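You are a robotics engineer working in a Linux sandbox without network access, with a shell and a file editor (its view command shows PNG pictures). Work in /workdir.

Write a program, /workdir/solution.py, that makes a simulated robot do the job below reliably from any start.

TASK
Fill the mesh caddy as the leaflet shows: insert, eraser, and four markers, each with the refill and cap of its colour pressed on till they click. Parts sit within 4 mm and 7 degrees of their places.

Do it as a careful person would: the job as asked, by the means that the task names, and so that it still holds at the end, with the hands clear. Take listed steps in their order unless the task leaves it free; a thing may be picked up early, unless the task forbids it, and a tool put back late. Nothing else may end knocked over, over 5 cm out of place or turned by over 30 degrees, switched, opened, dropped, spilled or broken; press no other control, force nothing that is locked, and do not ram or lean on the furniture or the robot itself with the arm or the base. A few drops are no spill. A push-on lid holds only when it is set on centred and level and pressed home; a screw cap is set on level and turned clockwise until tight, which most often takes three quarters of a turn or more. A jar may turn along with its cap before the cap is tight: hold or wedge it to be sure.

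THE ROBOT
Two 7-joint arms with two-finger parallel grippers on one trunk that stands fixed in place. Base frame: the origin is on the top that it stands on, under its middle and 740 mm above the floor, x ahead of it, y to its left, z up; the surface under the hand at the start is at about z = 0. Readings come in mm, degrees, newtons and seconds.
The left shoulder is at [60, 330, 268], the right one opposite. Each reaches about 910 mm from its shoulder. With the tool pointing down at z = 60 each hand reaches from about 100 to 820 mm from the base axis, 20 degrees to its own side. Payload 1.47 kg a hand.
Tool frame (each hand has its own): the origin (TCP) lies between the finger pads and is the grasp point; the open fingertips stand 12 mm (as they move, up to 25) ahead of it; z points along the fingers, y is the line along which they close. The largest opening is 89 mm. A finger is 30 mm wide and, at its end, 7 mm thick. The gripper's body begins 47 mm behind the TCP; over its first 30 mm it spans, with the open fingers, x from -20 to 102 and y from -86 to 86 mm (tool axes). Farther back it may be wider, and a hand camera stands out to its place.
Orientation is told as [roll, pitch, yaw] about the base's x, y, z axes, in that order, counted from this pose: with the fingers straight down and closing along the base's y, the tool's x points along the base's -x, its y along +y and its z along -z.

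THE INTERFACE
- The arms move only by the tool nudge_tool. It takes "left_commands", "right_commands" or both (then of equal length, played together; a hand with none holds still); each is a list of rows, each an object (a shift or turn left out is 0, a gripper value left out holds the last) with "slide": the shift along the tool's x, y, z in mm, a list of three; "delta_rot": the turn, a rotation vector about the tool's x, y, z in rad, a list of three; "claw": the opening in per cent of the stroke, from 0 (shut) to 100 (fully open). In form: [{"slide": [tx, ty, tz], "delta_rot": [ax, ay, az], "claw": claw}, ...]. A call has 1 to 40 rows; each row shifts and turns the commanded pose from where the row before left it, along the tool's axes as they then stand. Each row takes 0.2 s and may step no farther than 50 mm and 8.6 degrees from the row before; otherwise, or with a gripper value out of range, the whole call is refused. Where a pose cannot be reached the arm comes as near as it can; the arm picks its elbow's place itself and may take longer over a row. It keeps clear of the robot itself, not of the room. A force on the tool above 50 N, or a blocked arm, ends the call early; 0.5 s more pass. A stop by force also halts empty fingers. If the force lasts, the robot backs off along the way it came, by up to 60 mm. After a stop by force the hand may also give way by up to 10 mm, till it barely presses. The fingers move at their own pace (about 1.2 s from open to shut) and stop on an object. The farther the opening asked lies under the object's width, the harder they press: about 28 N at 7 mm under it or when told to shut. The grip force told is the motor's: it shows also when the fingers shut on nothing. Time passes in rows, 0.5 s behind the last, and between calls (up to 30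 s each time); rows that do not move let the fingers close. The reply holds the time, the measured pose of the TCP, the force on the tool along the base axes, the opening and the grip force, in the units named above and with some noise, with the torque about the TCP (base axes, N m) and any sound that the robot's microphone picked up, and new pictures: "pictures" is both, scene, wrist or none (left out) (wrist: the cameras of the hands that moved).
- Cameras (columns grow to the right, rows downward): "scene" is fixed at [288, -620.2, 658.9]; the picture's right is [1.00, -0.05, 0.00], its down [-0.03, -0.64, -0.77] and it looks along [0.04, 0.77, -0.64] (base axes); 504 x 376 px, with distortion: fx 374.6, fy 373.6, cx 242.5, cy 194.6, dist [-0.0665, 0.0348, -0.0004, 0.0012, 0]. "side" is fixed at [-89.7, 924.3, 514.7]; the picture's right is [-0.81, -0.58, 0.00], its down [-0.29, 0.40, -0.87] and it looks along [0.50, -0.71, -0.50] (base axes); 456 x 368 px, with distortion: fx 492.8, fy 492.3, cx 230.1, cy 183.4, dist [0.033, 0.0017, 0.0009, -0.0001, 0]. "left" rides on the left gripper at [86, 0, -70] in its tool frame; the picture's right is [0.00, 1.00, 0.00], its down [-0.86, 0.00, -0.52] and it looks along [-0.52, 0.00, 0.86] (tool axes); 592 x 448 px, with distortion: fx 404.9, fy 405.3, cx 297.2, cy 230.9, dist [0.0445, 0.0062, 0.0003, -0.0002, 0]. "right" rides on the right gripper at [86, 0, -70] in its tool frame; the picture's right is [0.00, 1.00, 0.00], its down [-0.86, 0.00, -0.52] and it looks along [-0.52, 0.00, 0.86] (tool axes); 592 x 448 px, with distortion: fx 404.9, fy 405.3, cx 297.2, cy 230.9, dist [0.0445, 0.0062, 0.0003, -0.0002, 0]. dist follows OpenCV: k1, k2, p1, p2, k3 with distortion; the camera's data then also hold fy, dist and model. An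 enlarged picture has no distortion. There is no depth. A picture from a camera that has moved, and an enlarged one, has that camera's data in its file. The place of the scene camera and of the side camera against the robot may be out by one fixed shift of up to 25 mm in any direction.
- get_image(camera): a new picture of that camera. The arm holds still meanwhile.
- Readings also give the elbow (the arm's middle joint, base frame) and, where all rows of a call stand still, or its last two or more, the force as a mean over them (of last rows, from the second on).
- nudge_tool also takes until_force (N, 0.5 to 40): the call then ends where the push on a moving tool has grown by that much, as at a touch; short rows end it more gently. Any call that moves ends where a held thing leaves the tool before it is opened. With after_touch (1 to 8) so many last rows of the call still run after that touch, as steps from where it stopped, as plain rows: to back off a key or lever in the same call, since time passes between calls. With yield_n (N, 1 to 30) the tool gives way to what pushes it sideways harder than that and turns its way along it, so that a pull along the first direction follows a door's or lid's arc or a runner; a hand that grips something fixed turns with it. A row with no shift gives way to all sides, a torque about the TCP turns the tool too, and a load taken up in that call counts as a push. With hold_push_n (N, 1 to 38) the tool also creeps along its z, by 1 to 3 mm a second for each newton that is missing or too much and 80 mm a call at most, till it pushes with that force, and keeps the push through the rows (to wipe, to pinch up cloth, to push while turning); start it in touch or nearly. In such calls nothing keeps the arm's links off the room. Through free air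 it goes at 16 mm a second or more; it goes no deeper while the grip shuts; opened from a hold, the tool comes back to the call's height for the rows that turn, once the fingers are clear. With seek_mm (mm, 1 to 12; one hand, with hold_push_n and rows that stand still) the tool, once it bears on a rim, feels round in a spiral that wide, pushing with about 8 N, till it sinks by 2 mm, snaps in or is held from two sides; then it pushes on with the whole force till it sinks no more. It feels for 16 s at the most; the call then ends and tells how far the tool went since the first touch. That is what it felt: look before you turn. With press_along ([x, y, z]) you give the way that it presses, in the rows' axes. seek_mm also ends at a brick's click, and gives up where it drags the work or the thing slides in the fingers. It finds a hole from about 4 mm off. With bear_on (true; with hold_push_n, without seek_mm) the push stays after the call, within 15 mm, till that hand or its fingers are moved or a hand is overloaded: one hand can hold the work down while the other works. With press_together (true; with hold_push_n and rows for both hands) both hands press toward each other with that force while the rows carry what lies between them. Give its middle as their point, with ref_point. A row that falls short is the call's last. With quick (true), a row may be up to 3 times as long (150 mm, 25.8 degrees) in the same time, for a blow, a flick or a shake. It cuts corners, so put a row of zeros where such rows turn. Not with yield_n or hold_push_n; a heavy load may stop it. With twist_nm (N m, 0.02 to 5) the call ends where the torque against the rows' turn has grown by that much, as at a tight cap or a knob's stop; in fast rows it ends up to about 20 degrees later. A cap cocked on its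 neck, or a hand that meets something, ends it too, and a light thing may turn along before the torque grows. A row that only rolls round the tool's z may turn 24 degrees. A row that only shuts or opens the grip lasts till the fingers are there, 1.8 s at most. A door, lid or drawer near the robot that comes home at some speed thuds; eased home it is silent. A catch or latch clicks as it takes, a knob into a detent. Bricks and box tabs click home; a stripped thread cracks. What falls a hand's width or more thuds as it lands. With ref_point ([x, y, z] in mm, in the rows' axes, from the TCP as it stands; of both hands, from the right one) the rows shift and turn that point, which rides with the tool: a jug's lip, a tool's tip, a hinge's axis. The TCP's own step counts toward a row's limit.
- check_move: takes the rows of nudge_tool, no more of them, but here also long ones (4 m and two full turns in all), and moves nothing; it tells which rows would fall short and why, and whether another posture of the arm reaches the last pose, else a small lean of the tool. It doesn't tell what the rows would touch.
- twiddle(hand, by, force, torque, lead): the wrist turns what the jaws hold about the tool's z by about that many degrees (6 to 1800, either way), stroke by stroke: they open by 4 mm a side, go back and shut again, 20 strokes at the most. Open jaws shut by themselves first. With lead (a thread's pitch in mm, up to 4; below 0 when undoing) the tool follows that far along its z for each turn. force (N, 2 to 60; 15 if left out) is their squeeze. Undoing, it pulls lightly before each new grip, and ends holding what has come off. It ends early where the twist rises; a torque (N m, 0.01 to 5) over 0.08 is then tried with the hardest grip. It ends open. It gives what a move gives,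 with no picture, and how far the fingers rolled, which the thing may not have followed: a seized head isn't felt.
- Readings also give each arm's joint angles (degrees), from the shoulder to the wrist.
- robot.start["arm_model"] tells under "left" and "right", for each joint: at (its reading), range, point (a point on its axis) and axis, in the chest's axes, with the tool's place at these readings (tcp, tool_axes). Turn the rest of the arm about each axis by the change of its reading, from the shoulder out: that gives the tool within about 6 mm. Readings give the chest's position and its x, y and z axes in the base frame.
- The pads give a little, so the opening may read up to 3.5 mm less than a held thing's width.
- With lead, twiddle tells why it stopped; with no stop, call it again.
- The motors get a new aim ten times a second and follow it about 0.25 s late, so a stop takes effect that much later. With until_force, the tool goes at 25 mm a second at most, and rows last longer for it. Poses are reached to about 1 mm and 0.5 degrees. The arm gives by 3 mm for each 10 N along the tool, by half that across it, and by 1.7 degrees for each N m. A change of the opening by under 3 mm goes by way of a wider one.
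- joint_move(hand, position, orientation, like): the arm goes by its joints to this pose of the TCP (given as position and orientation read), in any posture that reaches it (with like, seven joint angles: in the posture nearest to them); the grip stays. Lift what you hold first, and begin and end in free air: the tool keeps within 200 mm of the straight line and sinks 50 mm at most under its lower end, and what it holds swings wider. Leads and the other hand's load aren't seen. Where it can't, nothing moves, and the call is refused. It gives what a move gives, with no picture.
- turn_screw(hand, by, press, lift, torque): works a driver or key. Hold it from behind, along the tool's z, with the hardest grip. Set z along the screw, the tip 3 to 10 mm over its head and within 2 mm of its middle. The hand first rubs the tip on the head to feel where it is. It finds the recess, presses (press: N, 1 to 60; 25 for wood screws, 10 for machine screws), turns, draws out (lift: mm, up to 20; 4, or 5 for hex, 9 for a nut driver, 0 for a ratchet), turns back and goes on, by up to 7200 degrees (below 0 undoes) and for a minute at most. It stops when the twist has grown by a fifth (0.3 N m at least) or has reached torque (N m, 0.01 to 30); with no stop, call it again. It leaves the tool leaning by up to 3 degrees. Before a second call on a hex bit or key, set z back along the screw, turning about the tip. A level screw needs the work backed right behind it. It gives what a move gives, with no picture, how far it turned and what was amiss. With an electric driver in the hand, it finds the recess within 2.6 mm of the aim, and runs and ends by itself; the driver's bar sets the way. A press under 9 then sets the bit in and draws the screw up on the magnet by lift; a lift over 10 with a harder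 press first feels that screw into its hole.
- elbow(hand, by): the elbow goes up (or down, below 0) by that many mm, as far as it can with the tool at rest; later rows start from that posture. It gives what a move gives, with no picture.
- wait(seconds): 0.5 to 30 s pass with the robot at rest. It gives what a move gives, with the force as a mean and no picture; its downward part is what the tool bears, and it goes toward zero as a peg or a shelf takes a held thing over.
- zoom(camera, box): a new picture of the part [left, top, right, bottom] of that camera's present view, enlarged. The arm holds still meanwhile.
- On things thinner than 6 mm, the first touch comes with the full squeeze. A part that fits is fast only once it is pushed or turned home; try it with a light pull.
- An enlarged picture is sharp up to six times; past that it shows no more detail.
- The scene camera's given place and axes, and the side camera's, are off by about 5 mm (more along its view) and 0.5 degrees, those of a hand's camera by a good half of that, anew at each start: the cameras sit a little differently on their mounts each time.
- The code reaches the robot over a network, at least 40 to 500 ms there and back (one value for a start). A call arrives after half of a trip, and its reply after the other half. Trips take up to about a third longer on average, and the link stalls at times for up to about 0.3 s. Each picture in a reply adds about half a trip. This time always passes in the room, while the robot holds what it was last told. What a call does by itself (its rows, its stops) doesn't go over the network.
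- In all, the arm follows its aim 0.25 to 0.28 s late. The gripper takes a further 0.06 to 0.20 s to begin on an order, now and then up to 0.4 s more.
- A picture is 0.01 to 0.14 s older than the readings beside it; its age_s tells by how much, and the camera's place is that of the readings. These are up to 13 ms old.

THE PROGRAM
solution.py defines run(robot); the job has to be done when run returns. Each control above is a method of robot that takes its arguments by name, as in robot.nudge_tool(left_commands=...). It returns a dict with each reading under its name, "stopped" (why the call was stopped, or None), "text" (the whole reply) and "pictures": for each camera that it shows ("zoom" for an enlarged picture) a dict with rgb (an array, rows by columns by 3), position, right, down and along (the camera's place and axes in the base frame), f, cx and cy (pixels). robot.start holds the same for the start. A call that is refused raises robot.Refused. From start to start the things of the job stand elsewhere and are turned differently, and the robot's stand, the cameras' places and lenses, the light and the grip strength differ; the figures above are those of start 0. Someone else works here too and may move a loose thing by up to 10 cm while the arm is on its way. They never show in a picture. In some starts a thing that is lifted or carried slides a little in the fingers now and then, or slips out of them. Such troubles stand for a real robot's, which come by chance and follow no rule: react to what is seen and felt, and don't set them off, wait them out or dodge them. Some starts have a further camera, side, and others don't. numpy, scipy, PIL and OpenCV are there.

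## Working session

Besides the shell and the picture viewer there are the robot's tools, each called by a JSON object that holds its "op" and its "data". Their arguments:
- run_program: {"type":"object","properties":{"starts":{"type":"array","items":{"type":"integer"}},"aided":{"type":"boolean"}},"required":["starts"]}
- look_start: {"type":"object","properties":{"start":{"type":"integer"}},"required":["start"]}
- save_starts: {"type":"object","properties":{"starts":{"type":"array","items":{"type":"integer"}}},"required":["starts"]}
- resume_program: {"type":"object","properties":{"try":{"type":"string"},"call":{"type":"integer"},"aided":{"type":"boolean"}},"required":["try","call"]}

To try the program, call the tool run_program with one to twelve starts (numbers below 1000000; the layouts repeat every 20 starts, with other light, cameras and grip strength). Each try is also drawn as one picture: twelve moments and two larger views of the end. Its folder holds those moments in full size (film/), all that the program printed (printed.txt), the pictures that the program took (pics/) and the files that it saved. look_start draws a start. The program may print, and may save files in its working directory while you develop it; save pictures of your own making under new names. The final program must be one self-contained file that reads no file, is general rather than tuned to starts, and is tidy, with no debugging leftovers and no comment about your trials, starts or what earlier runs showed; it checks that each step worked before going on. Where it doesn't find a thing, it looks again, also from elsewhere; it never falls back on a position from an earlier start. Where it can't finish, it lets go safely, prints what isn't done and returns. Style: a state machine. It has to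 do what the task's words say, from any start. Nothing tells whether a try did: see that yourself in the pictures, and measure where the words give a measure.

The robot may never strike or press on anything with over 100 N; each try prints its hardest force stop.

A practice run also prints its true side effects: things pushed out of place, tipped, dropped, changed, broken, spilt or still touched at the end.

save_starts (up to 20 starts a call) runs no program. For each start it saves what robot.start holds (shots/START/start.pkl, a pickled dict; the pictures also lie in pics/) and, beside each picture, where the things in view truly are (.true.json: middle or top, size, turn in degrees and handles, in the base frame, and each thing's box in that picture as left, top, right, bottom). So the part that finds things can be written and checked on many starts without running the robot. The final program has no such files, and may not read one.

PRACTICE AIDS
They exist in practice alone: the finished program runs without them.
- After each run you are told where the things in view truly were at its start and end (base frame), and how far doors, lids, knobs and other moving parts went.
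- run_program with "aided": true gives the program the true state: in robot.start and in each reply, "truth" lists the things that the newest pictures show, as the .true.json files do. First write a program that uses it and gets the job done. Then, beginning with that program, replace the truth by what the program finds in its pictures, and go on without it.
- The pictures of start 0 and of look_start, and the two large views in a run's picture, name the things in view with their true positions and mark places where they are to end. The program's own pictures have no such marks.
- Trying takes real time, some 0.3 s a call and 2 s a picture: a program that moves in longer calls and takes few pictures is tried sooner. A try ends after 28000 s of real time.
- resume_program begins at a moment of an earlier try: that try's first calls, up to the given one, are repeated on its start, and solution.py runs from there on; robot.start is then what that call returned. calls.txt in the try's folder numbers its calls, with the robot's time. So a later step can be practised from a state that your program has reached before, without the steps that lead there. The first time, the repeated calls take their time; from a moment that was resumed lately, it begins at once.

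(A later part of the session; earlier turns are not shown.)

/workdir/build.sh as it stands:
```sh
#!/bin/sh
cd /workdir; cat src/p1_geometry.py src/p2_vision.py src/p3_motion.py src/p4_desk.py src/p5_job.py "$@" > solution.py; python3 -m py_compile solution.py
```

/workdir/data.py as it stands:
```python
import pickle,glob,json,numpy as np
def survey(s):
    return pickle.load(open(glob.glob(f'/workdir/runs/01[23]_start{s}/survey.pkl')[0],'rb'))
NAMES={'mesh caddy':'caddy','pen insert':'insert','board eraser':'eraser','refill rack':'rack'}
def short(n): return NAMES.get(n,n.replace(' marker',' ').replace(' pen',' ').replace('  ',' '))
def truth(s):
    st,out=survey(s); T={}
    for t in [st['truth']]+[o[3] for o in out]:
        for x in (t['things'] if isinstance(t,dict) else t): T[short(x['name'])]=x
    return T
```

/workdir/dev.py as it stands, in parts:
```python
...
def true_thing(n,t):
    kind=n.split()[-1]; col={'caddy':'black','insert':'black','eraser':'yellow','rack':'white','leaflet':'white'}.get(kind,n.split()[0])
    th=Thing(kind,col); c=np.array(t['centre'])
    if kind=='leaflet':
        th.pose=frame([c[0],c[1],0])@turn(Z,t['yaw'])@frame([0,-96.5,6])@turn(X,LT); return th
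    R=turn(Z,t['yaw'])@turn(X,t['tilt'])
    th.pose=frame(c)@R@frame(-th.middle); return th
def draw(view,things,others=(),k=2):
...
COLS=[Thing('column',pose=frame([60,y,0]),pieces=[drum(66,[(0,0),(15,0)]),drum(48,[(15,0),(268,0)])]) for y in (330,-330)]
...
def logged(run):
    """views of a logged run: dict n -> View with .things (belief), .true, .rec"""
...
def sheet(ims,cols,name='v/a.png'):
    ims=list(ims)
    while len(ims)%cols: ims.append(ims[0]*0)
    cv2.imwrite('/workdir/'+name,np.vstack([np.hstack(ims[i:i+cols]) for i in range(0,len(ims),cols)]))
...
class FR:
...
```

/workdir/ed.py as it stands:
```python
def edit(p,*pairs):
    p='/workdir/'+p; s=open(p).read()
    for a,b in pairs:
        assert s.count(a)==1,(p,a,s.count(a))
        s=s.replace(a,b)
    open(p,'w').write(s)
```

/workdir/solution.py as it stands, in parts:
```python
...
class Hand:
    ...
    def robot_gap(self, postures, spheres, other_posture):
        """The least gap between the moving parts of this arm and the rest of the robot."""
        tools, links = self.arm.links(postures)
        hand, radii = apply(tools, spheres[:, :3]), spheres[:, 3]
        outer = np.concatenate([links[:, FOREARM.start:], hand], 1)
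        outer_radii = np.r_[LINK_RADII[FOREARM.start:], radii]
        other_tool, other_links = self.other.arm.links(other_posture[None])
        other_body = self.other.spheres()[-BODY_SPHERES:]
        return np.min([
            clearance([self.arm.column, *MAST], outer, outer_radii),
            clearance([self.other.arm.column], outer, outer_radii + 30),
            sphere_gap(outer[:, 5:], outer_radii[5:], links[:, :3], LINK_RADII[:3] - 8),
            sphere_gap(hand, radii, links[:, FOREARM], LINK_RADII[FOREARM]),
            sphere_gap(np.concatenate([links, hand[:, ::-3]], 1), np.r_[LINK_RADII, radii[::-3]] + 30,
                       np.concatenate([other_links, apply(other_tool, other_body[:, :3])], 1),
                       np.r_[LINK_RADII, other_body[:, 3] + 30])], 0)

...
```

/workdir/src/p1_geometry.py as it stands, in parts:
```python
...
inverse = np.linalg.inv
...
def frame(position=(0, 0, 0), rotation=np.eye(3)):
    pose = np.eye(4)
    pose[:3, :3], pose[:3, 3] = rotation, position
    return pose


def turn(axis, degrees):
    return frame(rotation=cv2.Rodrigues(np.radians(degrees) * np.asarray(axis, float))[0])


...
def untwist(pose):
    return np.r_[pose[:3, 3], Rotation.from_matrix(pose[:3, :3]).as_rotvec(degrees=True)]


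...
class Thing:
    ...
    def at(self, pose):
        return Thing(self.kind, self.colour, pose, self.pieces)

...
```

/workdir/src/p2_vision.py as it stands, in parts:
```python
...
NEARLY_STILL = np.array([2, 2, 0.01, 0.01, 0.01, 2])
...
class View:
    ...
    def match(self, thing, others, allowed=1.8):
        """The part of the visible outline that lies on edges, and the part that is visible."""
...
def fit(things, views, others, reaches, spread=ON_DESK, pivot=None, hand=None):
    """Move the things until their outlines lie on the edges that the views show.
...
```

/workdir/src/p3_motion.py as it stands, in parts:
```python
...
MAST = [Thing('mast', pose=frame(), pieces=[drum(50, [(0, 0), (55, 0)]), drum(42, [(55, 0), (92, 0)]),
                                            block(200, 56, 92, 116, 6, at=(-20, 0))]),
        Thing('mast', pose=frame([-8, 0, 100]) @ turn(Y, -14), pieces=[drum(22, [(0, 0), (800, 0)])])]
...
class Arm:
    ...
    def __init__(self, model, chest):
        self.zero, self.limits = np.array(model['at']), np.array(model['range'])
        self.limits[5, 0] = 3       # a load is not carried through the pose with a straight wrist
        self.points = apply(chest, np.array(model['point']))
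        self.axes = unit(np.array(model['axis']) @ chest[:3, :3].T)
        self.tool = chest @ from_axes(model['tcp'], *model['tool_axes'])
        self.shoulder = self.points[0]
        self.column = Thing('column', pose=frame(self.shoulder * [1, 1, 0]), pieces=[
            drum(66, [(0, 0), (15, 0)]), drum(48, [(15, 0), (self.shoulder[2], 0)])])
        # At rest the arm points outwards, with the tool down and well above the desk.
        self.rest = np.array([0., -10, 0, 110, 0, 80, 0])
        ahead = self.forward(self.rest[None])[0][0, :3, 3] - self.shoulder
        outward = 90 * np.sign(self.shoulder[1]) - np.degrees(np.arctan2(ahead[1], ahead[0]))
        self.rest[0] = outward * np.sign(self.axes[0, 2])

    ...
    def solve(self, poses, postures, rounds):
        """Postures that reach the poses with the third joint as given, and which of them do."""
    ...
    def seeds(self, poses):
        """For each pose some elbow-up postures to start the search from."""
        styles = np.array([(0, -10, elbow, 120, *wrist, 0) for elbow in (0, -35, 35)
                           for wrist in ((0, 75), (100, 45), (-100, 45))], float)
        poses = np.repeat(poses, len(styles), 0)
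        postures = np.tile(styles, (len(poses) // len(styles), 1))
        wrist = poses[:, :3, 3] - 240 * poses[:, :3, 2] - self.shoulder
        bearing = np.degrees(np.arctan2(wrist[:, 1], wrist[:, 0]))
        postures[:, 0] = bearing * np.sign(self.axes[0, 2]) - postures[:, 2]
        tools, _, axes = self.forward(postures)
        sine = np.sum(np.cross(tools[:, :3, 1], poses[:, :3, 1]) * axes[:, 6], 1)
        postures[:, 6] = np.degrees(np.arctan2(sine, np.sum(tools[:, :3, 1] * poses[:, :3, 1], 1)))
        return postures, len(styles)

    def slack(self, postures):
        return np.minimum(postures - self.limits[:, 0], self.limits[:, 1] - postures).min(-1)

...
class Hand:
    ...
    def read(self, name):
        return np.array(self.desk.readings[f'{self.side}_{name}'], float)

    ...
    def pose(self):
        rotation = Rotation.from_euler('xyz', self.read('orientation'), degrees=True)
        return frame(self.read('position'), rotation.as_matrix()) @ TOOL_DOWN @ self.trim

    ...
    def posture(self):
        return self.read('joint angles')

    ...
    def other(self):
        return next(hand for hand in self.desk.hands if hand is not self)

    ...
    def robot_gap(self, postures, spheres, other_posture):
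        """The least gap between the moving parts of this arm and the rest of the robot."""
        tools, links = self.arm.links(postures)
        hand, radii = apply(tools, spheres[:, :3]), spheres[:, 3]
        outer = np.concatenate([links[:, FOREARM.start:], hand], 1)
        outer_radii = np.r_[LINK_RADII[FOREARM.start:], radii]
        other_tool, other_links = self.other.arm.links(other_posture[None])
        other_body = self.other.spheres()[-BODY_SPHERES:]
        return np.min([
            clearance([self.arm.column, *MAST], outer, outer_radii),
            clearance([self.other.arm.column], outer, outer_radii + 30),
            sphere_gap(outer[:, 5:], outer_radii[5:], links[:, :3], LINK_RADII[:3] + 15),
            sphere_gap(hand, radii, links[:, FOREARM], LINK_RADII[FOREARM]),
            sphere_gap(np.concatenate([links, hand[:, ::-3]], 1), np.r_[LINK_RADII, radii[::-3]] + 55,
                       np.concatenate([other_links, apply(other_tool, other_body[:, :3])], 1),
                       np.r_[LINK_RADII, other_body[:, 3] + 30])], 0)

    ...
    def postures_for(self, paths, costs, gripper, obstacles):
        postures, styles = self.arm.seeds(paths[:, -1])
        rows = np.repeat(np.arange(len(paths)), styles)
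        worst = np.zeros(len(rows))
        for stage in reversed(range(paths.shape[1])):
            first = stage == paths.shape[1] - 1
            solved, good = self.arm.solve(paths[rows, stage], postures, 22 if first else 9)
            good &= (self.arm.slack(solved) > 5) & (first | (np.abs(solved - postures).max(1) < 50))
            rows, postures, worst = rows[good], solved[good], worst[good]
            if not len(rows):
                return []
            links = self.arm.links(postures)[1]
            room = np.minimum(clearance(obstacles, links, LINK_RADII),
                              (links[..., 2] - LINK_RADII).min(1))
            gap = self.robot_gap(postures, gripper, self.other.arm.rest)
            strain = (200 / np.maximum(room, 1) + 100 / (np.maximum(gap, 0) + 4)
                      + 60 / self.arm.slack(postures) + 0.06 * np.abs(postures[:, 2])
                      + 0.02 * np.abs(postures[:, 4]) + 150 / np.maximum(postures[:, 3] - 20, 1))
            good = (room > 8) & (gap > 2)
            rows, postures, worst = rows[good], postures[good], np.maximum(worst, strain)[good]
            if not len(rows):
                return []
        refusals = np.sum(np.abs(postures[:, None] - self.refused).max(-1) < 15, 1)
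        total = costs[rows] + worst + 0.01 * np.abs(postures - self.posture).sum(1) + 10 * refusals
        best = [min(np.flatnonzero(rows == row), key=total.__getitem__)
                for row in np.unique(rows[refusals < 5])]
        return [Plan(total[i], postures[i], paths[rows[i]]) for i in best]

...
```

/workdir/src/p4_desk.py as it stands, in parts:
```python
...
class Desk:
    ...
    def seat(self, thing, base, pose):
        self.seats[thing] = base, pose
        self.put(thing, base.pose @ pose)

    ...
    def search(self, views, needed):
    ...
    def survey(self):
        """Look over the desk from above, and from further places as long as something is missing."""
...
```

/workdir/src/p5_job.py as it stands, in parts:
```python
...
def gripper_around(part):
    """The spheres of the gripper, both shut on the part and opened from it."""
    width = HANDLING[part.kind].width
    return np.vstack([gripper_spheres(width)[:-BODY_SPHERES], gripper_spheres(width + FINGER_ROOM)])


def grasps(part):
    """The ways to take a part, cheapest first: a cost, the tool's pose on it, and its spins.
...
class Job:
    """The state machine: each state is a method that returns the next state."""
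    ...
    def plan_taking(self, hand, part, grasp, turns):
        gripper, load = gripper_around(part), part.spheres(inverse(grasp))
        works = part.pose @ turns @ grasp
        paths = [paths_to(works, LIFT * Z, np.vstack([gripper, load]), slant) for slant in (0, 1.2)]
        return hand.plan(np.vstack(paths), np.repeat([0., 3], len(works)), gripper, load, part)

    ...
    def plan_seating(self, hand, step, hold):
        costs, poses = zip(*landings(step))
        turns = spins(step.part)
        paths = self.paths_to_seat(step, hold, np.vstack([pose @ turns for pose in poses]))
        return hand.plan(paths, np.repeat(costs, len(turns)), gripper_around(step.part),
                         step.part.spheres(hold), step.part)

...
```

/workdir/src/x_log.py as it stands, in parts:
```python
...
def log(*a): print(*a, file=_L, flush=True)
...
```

```bash
cd /workdir && cat > t2.py <<'E'
exec(open('/workdir/dev.py').read())
import re
for s in (0,2,4,5,6,7,8,9,10,11,12):
    run=f'020_start{s}'; V=logged(run)
    ns=[int(m) for m in re.findall(r'v(\d+) refine caddy',open(f'/workdir/runs/{run}/log.txt').read())]
    first=V[ns[0]+1].things['caddy']
    for n in [ns[0]]+[x for x in ns if x>90][:2]:
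        views=[V[i] for i in (n-2,n-1,n)]; v=views[0]; c=v.things['caddy']; tr=v.true['caddy']
        def err(p):
            e=untwist(inverse(tr.pose)@p); 
            if abs(e[5])>90: e=untwist(inverse(tr.pose@turn(Z,180))@p)
            return np.round(e[[0,1,5]],1).tolist()
        res=[]
        for dx,dy in product((-2.5,0,2.5),repeat=2):
            t=c.at(c.pose@frame([dx,dy,0])); others=[o for k,o in v.things.items() if k!='caddy']+MAST+COLS
            fit([t],views,others,[4,3,3],NEARLY_STILL)
            res.append((np.mean([w.match(t,others,1.5).support for w in views]),err(t.pose)))
        res.sort(reverse=True)
        print(s,n,'belief',err(c.pose),'first',err(first.pose),'best',round(res[0][0],2),res[0][1],'worst',round(res[-1][0],2),res[-1][1],flush=True)
E
OMP_NUM_THREADS=1 python3 t2.py
```

```text
0 15 belief [0.7, 0.5, 0.6] first [-0.2, 0.3, 0.7] best 0.92 [-0.2, 0.3, 0.7] worst 0.92 [-0.2, 0.3, 0.7]
0 102 belief [-0.2, 0.3, 0.7] first [-0.2, 0.3, 0.7] best 0.84 [0.9, -1.1, 0.7] worst 0.54 [0.9, 1.2, 0.8]
2 15 belief [1.3, -1.5, -0.4] first [0.2, -0.6, -0.3] best 0.83 [0.2, -0.6, -0.3] worst 0.45 [1.3, -2.6, -1.8]
2 105 belief [1.1, 0.9, -0.5] first [0.2, -0.6, -0.3] best 0.77 [0.7, 0.8, -0.4] worst 0.58 [0.7, -2.3, -0.4]
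2 115 belief [0.0, -0.2, -0.4] first [0.2, -0.6, -0.3] best 0.76 [0.6, 0.7, -0.4] worst 0.5 [0.6, -3.0, -0.4]
4 15 belief [-1.8, -0.4, 0.6] first [-1.1, -0.5, 0.4] best 0.95 [-1.1, -0.5, 0.4] worst 0.95 [-1.1, -0.5, 0.4]
4 105 belief [-1.1, -0.5, 0.4] first [-1.1, -0.5, 0.4] best 0.84 [-1.0, -0.4, 0.4] worst 0.84 [-1.1, -0.4, 0.4]
5 15 belief [-0.6, 0.6, -0.4] first [-0.3, 0.8, -0.5] best 0.84 [-0.2, 0.7, -0.5] worst 0.81 [-0.4, 0.6, -0.2]
5 120 belief [1.2, 0.3, -0.1] first [-0.3, 0.8, -0.5] best 0.84 [0.0, 0.3, -0.4] worst 0.81 [-0.0, 0.5, -0.3]
6 15 belief [-0.9, -0.8, -0.0] first [-0.9, -0.0, 0.1] best 0.83 [-0.9, -0.0, 0.1] worst 0.54 [-0.9, -2.5, 0.0]
6 122 belief [-0.9, 0.2, -0.0] first [-0.9, -0.0, 0.1] best 0.88 [-0.2, -0.7, 0.2] worst 0.69 [-0.2, 0.1, 0.4]
7 15 belief [0.2, -0.5, 0.1] first [0.2, -0.3, 0.0] best 0.98 [0.2, -0.3, 0.0] worst 0.97 [0.2, -0.3, 0.0]
7 102 belief [0.7, -1.1, 0.0] first [0.7, -1.1, 0.0] best 0.86 [0.8, -0.1, 0.0] worst 0.85 [0.8, -0.1, 0.0]
8 15 belief [-0.0, 0.4, 0.4] first [-0.1, 0.2, 0.4] best 0.88 [-0.1, 0.3, 0.4] worst 0.87 [-0.1, 0.2, 0.4]
8 102 belief [-0.2, 0.0, 0.7] first [-0.1, 0.2, 0.4] best 0.76 [0.8, 1.9, 0.5] worst 0.17 [-2.4, -2.2, 0.9]
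9 15 belief [0.2, -0.2, -0.2] first [0.3, 0.1, -0.2] best 0.98 [0.3, 0.1, -0.2] worst 0.61 [0.3, -2.0, -0.3]
9 102 belief [0.3, 0.1, -0.2] first [0.3, 0.1, -0.2] best 0.89 [-0.0, -1.2, -0.2] worst 0.69 [-0.0, 1.0, -0.2]
10 15 belief [0.1, -0.1, 0.6] first [0.2, -0.6, 0.5] best 0.89 [0.2, -0.6, 0.5] worst 0.89 [0.2, -0.6, 0.5]
10 102 belief [-0.1, -0.5, -0.4] first [0.2, -0.6, -0.5] best 0.69 [0.2, 0.5, -0.5] worst 0.54 [0.2, -4.0, -0.6]
10 111 belief [-13.6, 0.1, -1.1] first [0.2, -0.6, -0.5] best 0.38 [-13.8, 0.5, -0.5] worst 0.22 [-15.9, -2.1, -2.5]
11 15 belief [0.5, -0.1, 0.2] first [0.5, -0.4, 0.1] best 0.96 [0.6, -0.4, 0.1] worst 0.95 [0.5, -0.4, 0.1]
11 102 belief [0.6, 0.5, -0.2] first [0.5, -0.4, 0.1] best 0.9 [0.6, -0.3, 0.1] worst 0.64 [0.6, 1.9, 0.1]
12 15 belief [1.4, -1.4, -0.5] first [0.6, 0.7, -0.2] best 0.9 [0.6, 0.7, -0.2] worst 0.29 [1.5, -4.0, -1.6]
12 102 belief [-0.3, 0.4, -0.3] first [0.6, 0.7, -0.2] best 0.93 [-0.3, 0.2, -0.4] worst 0.92 [-0.3, 0.2, -0.4]
```

```bash
cd /workdir && ls runs/020_start0 | head -20; cat runs/020_start0/printed.txt | tail -5; tail -5 runs/020_start0/calls.txt; cat v/dry_a.txt
```

```text
calls.txt
film
film.png
log.txt
pics
printed.txt
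snaps.pkl
solution.py
views.pkl
The caddy is filled.
692 1185.9 s zoom
693 1188.0 s nudge_tool
694 1190.6 s joint_move
695 1193.2 s joint_move
696 1195.2 s joint_move
1 40s insI:r-15/12/30^4 blaB:l-40/17/17 redB:l-40/18/19 !green barrel bluB:l-40/16/20 !green barrel ASIDE ('right', array([192., 162.,  10.]), array([ 1., -0.,  0.])) greB:l-40/16/20 greR:r-15/18/17 bluR:r-15/18/20 redR:l0/12/19 blaR:r-15/15/20 greC:r0/11/20 bluC:l0/12/20 redC:l-15/19/20 blaC:l-15/15/19 eraE:l-30/15/34^11
0 32s insI:r-15/12/29^4 greB:l-40/24/16 bluB:r-60/13/24 redB:l-40/23/17 blaB:l-50/22/17 greR:r0/11/17 bluR:r0/11/19 redR:r0/10/19 blaR:r0/10/18 greC:r-15/12/19 bluC:r0/10/20 redC:l0/11/20 blaC:r0/9/19 eraE:l0/12/29^8
```

```bash
cd /workdir && cat > t1.py <<'E'
exec(open('/workdir/dev.py').read())
ims=[]
for run,ns in (('020_start10',(18,19,20)),('020_start10',(132,133,134)),('020_start7',(105,106,107))):
    V=logged(run)
    for n in ns:
        v=V[n]; im=draw(v,list(v.things.values())+([v.load] if v.load else []),MAST+COLS,k=1); ims.append(im)
sheet(ims,3)
E
python3 t1.py
```

```text
(no output)
```

View /workdir/v/a.png

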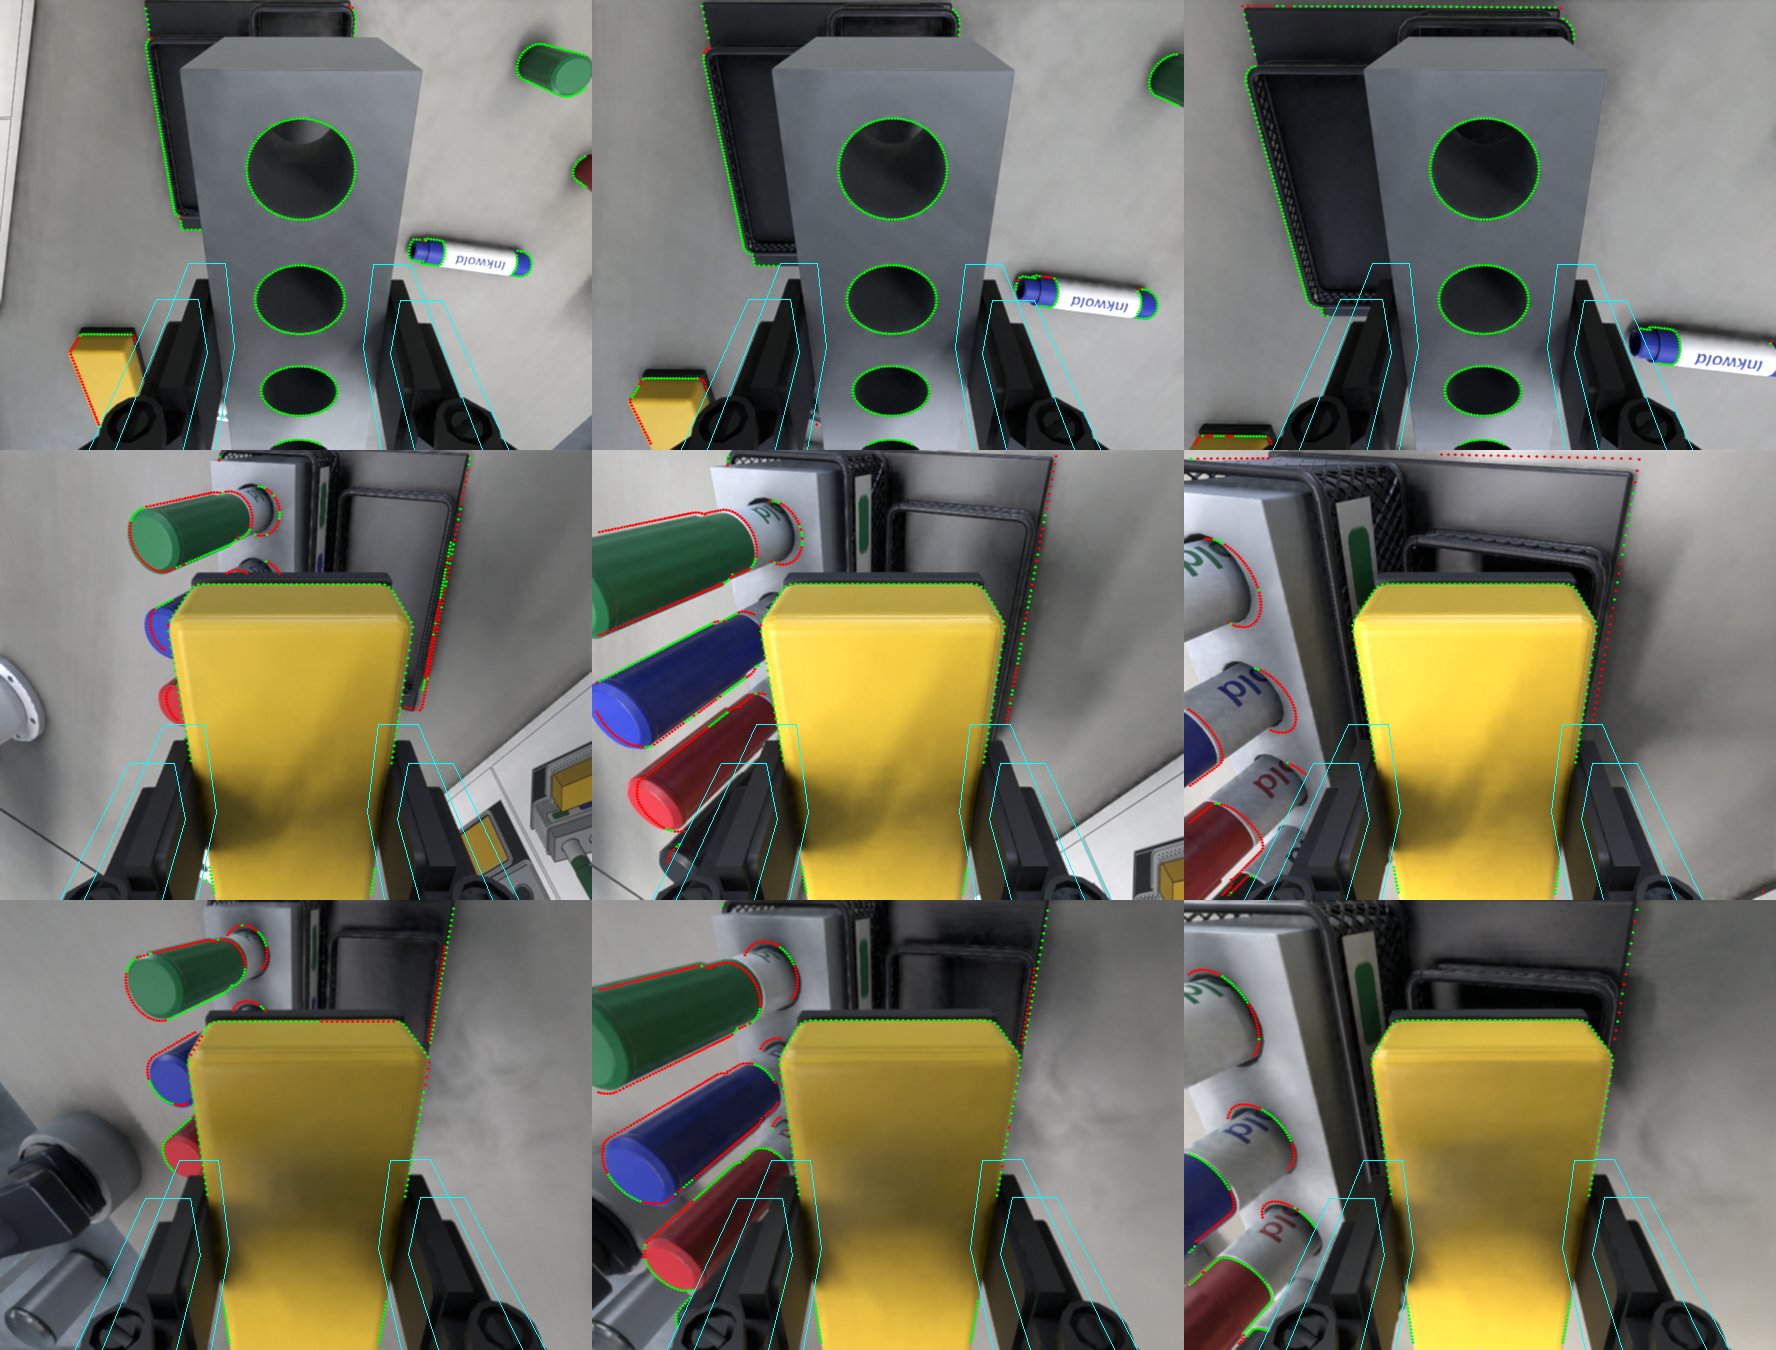

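```bash
cd /workdir && cat > t3.py <<'E'
import re,glob,sys,numpy as np,collections
R=collections.defaultdict(list)
for f in sorted(glob.glob(f'/workdir/runs/{sys.argv[1]}_start*/log.txt')):
    st=part=''
    for l in open(f):
        if l.startswith('#'): w=l.split(); st=w[3]; part=w[5] if len(w)>5 and w[5] in('barrel','refill','cap') else (w[4] if len(w)>4 else '')
        m=re.search(r'v(\d+) refine (?:\w+ )?(\w+) \[([\d.]+),([\d.]+)\].*ERR\[(.*?)\] (\w+) (-?[\d.]+)',l)
        if m: R[(st if st not in('carry','align') else 'sight',part,m[2])].append((float(m[3]),float(m[4]),*map(float,m[5].split(',')),float(m[7]),int(re.search(r'start(\d+)',f)[1]),int(m[1])))
for k,v in sorted(R.items()):
    v=np.array(v); e=np.hypot(v[:,2],v[:,3])
    print(k,len(v),'support',np.percentile(v[:,0],[0,5,50]).round(2),'share',np.percentile(v[:,1],[0,5,50]).round(2),'err',np.percentile(e,[50,95,100]).round(1))
    for r in v[(e>2.0)|(v[:,0]<0.6)][:8]: print('      ',r.round(2).tolist())
E
python3 t3.py 020; cat v/dry_a.txt | cut -c1-420
```

```text
('approach', 'barrel', 'barrel') 49 support [0.83 0.9  0.97] share [1. 1. 1.] err [0.9 1.4 1.5]
('approach', 'cap', 'cap') 48 support [0.91 0.93 0.99] share [1. 1. 1.] err [0.8 1.3 1.6]
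('approach', 'eraser', 'eraser') 26 support [0.92 0.95 0.98] share [1. 1. 1.] err [0.7 1.3 1.3]
('approach', 'insert', 'insert') 16 support [0.99 0.99 1.  ] share [1. 1. 1.] err [0.8 1.1 1.1]
('approach', 'refill', 'refill') 48 support [0.77 0.85 0.91] share [0.56 0.58 0.61] err [0.7 1.1 1.4]
('inspect', 'barrel', 'barrel') 48 support [0.83 0.9  0.98] share [0.47 0.51 0.61] err [1.4 2.1 2.5]
       [0.98, 0.62, 1.6, 1.3, -0.2, 0.4, 1.0, 45.0]
       [0.97, 0.62, 1.6, 1.9, -0.1, 1.5, 1.0, 53.0]
       [1.0, 0.58, 1.0, 1.8, -0.3, 0.7, 4.0, 45.0]
       [0.99, 0.59, -1.5, -1.4, -1.0, 0.3, 6.0, 71.0]
       [0.99, 0.61, -2.0, -0.6, -0.3, 0.8, 8.0, 45.0]
('inspect', 'cap', 'cap') 48 support [0.8  0.89 0.98] share [0.45 0.64 0.82] err [0.8 1.9 2.4]
       [0.9, 0.85, -2.0, -0.2, 0.2, 0.4, 12.0, 99.0]
       [0.89, 0.73, 1.3, 2.0, -1.1, 0.1, 2.0, 102.0]
('inspect', 'eraser', 'eraser') 9 support [0.98 0.98 0.99] share [0.5  0.51 0.52] err [0.9 1.2 1.4]
('inspect', 'insert', 'insert') 12 support [1. 1. 1.] share [1. 1. 1.] err [0.7 1.2 1.3]
('inspect', 'refill', 'refill') 48 support [0.73 0.76 0.93] share [0.29 0.32 0.38] err [0.8 1.3 1.5]
('measure', 'eraser', 'caddy') 35 support [0.65 0.68 0.95] share [0.54 0.61 0.68] err [0.9 2.1 2.5]
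       [0.72, 0.66, -2.0, -0.5, 0.7, -0.6, 10.0, 102.0]
       [0.72, 0.67, -2.1, -0.4, 0.7, -0.6, 10.0, 111.0]
       [0.75, 0.67, -2.0, -0.3, 0.7, 0.3, 10.0, 193.0]
       [0.72, 0.62, 2.1, 1.3, 0.7, -0.4, 2.0, 105.0]
       [0.68, 0.67, -1.2, -1.7, 0.7, 0.4, 8.0, 102.0]
('measure', 'insert', 'caddy') 16 support [0.74 0.74 0.88] share [1. 1. 1.] err [0.8 1.3 1.3]
('sight', 'barrel', 'insert') 148 support [0.   0.   0.98] share [0.   0.   0.26] err [0.9 2.1 3.7]
       [0.0, 0.0, 1.2, -0.4, -0.0, -0.4, 0.0, 30.0]
       [0.0, 0.0, 0.9, -0.3, -0.0, -0.4, 0.0, 36.0]
       [0.0, 0.0, 0.9, -0.3, -0.0, -0.4, 0.0, 37.0]
       [0.0, 0.0, -0.6, -0.6, -0.0, -0.5, 10.0, 30.0]
       [0.0, 0.0, 0.1, -0.2, -0.0, -0.4, 10.0, 36.0]
       [0.0, 0.0, -0.6, -0.3, -0.0, -0.5, 10.0, 42.0]
       [0.0, 0.0, -0.6, -0.3, -0.0, -0.5, 10.0, 43.0]
       [0.0, 0.0, -0.6, -1.4, -0.0, 0.4, 11.0, 30.0]
('sight', 'cap', 'barrel') 144 support [0.   0.   0.92] share [0.   0.   0.25] err [0.8 1.3 1.6]
       [0.0, 0.0, -0.4, -1.1, -0.4, 0.0, 1.0, 92.0]
       [0.0, 0.0, -0.4, -1.1, -0.4, 0.0, 1.0, 93.0]
       [0.0, 0.0, -0.4, -1.1, -0.4, 0.0, 1.0, 94.0]
       [0.0, 0.0, 1.2, 0.0, -0.4, 0.0, 10.0, 86.0]
       [0.0, 0.0, 1.0, 0.6, -0.4, 0.0, 4.0, 87.0]
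       [0.0, 0.0, 1.0, 0.6, -0.4, 0.0, 4.0, 88.0]
       [0.0, 0.0, 1.0, 0.6, -0.4, 0.0, 4.0, 89.0]
       [0.0, 0.0, 0.9, -1.2, -0.4, 0.0, 4.0, 93.0]
('sight', 'refill', 'barrel') 144 support [0.51 0.76 0.89] share [0.35 0.41 0.6 ] err [0.7 1.3 4. ]
       [0.55, 0.72, 2.7, 2.9, -0.4, 0.0, 1.0, 56.0]
       [0.51, 0.68, 3.6, -1.5, -0.4, 0.0, 10.0, 72.0]
1 40s insI:r-15/12/30^4 blaB:l-40/17/17 redB:l-40/18/19 !green barrel bluB:l-40/16/20 !green barrel ASIDE ('right', array([192., 162.,  10.]), array([ 1., -0.,  0.])) greB:l-40/16/20 greR:r-15/18/17 bluR:r-15/18/20 redR:l0/12/19 blaR:r-15/15/20 greC:r0/11/20 bluC:l0/12/20 redC:l-15/19/20 blaC:l-15/15/19 eraE:l-30/15/34^11
0 32s insI:r-15/12/29^4 greB:l-40/24/16 bluB:r-60/13/24 redB:l-40/23/17 blaB:l-50/22/17 greR:r0/11/17 bluR:r0/11/19 redR:r0/10/19 blaR:r0/10/18 greC:r-15/12/19 bluC:r0/10/20 redC:l0/11/20 blaC:r0/9/19 eraE:l0/12/29^8
2 54s insI:r-15/11/28^4 blaB:l-40/16/17 redB:l-40/16/20 bluB:l-40/12/20 greB:l-40/17/20 greR:r0/14/17 bluR:r0/13/19 redR:r0/12/19 blaR:r0/12/18 greC:l0/11/17 bluC:l-15/13/20 redC:r0/10/21 !black cap ASIDE None eraE:l0/10/29^9
3 36s insI:r-15/12/28^4 blaB:l-50/18/17 redB:l-30/19/20 bluB:l-40/14/19 greB:r-40/12/17 greR:r0/14/17 bluR:r0/14/19 redR:r0/12/19 blaR:r0/12/18 greC:r0/12/18 bluC:l-15/13/20 redC:l0/11/20 blaC:r-30/15/23 eraE:l0/10/29^8
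```

```bash
cd /workdir && pkill -f dry.py; cat > t4.py <<'E'
exec(open('/workdir/dev.py').read())
for s in range(20):
    T=truth(s); out=[]
    for n,t in T.items():
        if 'box' in n or n=='leaflet': continue
        c=np.array(t['centre']); dl=np.hypot(c[0]-60,abs(c[1])-330); dm=np.hypot(c[0],c[1])
        if dl<190 or dm<190: out.append(f"{n}@{c[:2].round().astype(int).tolist()} col{dl:.0f} mast{dm:.0f}")
    print(s,'; '.join(out))
E
python3 t4.py; grep -n -A12 "approach black cap" runs/020_start2/log.txt | cut -c1-200 | head -40
```

```text
0 green cap@[126, 34] col303 mast131
1 eraser@[171, 399] col131 mast434; black cap@[193, -274] col144 mast335; red cap@[77, -197] col134 mast212; blue cap@[171, 13] col336 mast171
2 black cap@[172, -325] col112 mast368; blue cap@[201, -261] col157 mast329; green cap@[135, -88] col253 mast161
3 black cap@[171, -387] col125 mast423; red cap@[183, 4] col348 mast183; blue cap@[220, -280] col168 mast356
4 black cap@[109, -133] col203 mast172
5 green barrel@[237, 351] col178 mast424; black cap@[127, -212] col136 mast247
6 black cap@[167, -296] col112 mast340; red cap@[178, -224] col159 mast286
7 blue cap@[128, -241] col112 mast273
8 
9 red barrel@[197, 314] col138 mast371; green barrel@[206, 227] col179 mast307; green cap@[241, -310] col182 mast393
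10 black cap@[210, -371] col156 mast426; red cap@[142, -72] col271 mast159
11 eraser@[134, 68] col272 mast150; black cap@[235, -392] col186 mast457; red cap@[112, -420] col104 mast435
12 insert@[75, -155] col176 mast172; red barrel@[239, 339] col179 mast415; green cap@[190, -265] col145 mast326
13 green barrel@[178, 233] col153 mast293; black refill@[210, -333] col150 mast394; red refill@[189, -251] col151 mast314; red cap@[85, 17] col314 mast87; blue refill@[221, -373] col167 mast434; green refill@[199, -292] col144 mast353; rack@[205, -312] col146 mast373
14 black cap@[230, -373] col175 mast438; green cap@[75, -167] col164 mast183
15 red cap@[99, -87] col246 mast132; green cap@[154, -237] col132 mast283
16 green barrel@[165, 16] col331 mast166; black cap@[66, -442] col112 mast447; red refill@[233, -304] col175 mast383; blue cap@[174, -362] col118 mast402; green refill@[244, -345] col185 mast423
17 insert@[233, -284] col179 mast367
18 black cap@[213, -370] col158 mast427
19 black cap@[178, -31] col321 mast181; red cap@[79, -188] col143 mast204
338:#636 t=954.9 r=932 approach black cap right w=31.3 F=[0.9,-0.7,-0.3]
339-    v98 refine black cap [0.95,1.0] [171.9,-325.2,11.1] ERR[-0.1,-0.2,0.1] tilt 90.0/90
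340-#645 t=968.7 r=941 grip black cap right w=31.3 F=[-0.3,0.1,0.3]
341-    settle [0.2,-0.1,-0.1]
342-#648 t=974.1 r=944 lift black cap right w=22.0 F=[-0.4,-0.6,-0.4] lean=-30
343-#650 t=977.7 r=948 carry black cap right w=22.0 F=[-0.4,-0.6,-1.0]
344-    REFUSED joint_move it found no way there; nothing moved [314.0,-142.0,201.0] [9.0,-0.0,0.0,131.0,-144.0,-58.0,-117.0]
345-    v99 hold 0.38 change [-0.2,-0.2,-0.1] before ERR[1.2,0.5,-0.3] tilt 0.3/0 after ERR[1.1,0.6,-0.0] tilt 0.4/0
346-    v99 refine black barrel [0.97,0.36] [309.8,-125.5,51.6] ERR[0.8,0.5,-0.4] tilt 0.0/0
347-    v100 hold 0.09 change [-0.0,-0.1,-0.0] before ERR[0.5,1.0,0.0] tilt 0.4/0 after ERR[0.5,1.0,0.1] tilt 0.4/0
348-    v100 refine black barrel [0.96,0.37] [309.6,-125.4,51.6] ERR[0.6,0.6,-0.4] tilt 0.0/0
349-#660 t=987.9 r=962 align black cap right w=22.0 F=[-0.2,-0.5,0.7] lean=-30
350-    v101 hold 0.07 change [0.0,-0.0,-0.0] before ERR[1.3,0.5,-0.2] tilt 0.4/0 after ERR[1.3,0.4,-0.2] tilt 0.4/0
```

```bash
cd /workdir && python3 - <<'E'
from ed import edit
edit('src/p3_motion.py',
("""        self.limits[5, 0] = 3       # a load is not carried through the pose with a straight wrist
""",""),
("for wrist in ((0, 75), (100, 45), (-100, 45))], float)","for wrist in ((0, 75), (100, 45), (-100, 45), (140, -45))], float)"),
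("LINK_RADII[:3] + 15),","LINK_RADII[:3] - 8),"),
("""            strain = (200 / np.maximum(room, 1) + 100 / (np.maximum(gap, 0) + 4)
                      + 60 / self.arm.slack(postures) + 0.06 * np.abs(postures[:, 2])
                      + 0.02 * np.abs(postures[:, 4]) + 150 / np.maximum(postures[:, 3] - 20, 1))
""","""            # With a load the arm does not pass from one bend of the wrist to the other.
            strain = (200 / np.maximum(room, 1) + 100 / (np.maximum(gap, 0) + 4) + 0.5 * np.maximum(45 - gap, 0)
                      + 60 / self.arm.slack(postures) + np.abs(postures) @ [0, 0, 0.06, 0, 0.02, 0, 0]
                      + 150 / np.maximum(postures[:, 3] - 20, 1) + np.interp(postures[:, 5], [10, 35], [30, 0]))
"""),
)
E
cat > t5.py <<'E'
exec(open('/workdir/dev.py').read())
for arg in sys.argv[1:]:
    s,name=arg.split(':'); s=int(s); name=name.replace('_',' ')
    st,out=survey(s); T=truth(s); r=FR(); r.start=st; job=Job(r); d=job.desk
    for t in d.things:
        if t.name in T: t.pose=true_thing(t.name,T[t.name]).pose
    steps=[x for st_ in job.stages for x in st_]; step=[x for x in steps if x.part.name==name][0]
    for x in steps:
        if x.part.kind==step.part.kind: break
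        d.seat(x.part,x.base,x.seat)
    print('==',arg)
    for hand in d.hands:
        for cost,grasp,turns in grasps(step.part):
            p=job.plan_taking(hand,step.part,grasp,turns)
            if not p: continue
            q=job.plan_seating(hand,step,inverse(grasp))
            low=hand.arm.solve(p[0].path[-1:],p[0].posture[None],20)[0]
            g=lambda a:round(hand.robot_gap(a,gripper_around(step.part),hand.other.arm.rest)[0])
            print(hand.side,cost,round(p[0].cost),p[0].posture.round().astype(int).tolist(),'gap',g(p[0].posture[None]),g(low),'|',q and (round(q[0].cost),q[0].posture.round().astype(int).tolist()),flush=True)
E
OMP_NUM_THREADS=1 python3 t5.py 2:black_cap 1:eraser > v/o1.txt & OMP_NUM_THREADS=1 python3 t5.py 11:red_cap 16:black_cap; wait; cat v/o1.txt
```

```text
== 11:red_cap
right 2 85 [-29, -33, 0, 156, 169, -69, 141] gap 4 6 | (20, [30, -7, 0, 127, 11, 72, 40])
right 4 75 [-141, -32, 35, 151, -159, -73, -2] gap 17 14 | (21, [44, -23, 0, 145, -16, 51, 68])
right 5 23 [-60, -45, 0, 158, 0, 97, 0] gap 45 33 | (20, [25, 4, 0, 116, 18, 85, 33])
right 9 49 [-84, -58, 35, 159, 11, 99, 139] gap 13 4 | (22, [51, -27, 0, 151, -37, 48, 89])
right 10 17 [-60, -26, 0, 151, 0, 100, 0] gap 48 36 | (22, [20, 15, 0, 106, 24, 98, 29])
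right 16 30 [-57, -43, 35, 158, -2, 97, 143] gap 33 23 | (25, [60, -26, 0, 155, -58, 53, 111])
== 16:black_cap
right 2 75 [-58, -31, 0, 154, 169, -68, 141] gap 12 14 | (19, [48, -30, 0, 146, 4, 79, 13])
right 4 68 [-9, -39, -35, 155, 156, -76, 3] gap 20 19 | (22, [42, -34, 0, 149, 10, 77, -144])
right 5 17 [-88, -43, 0, 157, 0, 96, 0] gap 53 40 | (18, [45, -15, 0, 135, 6, 89, 10])
right 9 34 [-62, -48, 0, 160, -10, 97, 162] gap 24 17 | (22, [35, -20, 0, 140, 15, 86, -153])
right 10 12 [-88, -24, 0, 150, 0, 100, 0] gap 56 43 | (18, [43, 0, 0, 124, 7, 100, 9])
right 16 26 [-75, -47, 35, 161, -5, 95, 137] gap 39 28 | (23, [24, -12, 0, 138, 25, 93, -152])
== 2:black_cap
right 0 65 [16, 32, -35, 115, -167, -90, -13] gap 47 28 | (22, [13, -11, 0, 138, 34, 79, 44])
right 1 66 [19, 20, -35, 123, -170, -81, -7] gap 55 26 | (23, [9, -4, 0, 135, 38, 86, 38])
right 3 48 [31, -54, -35, 160, -12, 96, -146] gap 6 4 | (24, [5, 3, 0, 132, 42, 92, 33])
== 1:eraser
left 0 64 [-106, -57, 35, 159, -150, -74, 86] gap 28 29 | (29, [48, 23, 0, 90, 1, 86, -88])
left 5 16 [-16, -41, 0, 157, -8, 93, -14] gap 58 44 | (34, [61, 34, 0, 77, -23, 100, -79])
left 9 28 [-55, -51, 35, 157, 9, 93, 141] gap 34 30 | (36, [61, 34, 0, 77, -23, 100, 101])
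left 10 13 [-13, -23, 0, 149, -9, 98, -10] gap 60 47 | []
left 16 58 [-45, 12, 35, 135, 168, -81, 0] gap 48 47 | []
```

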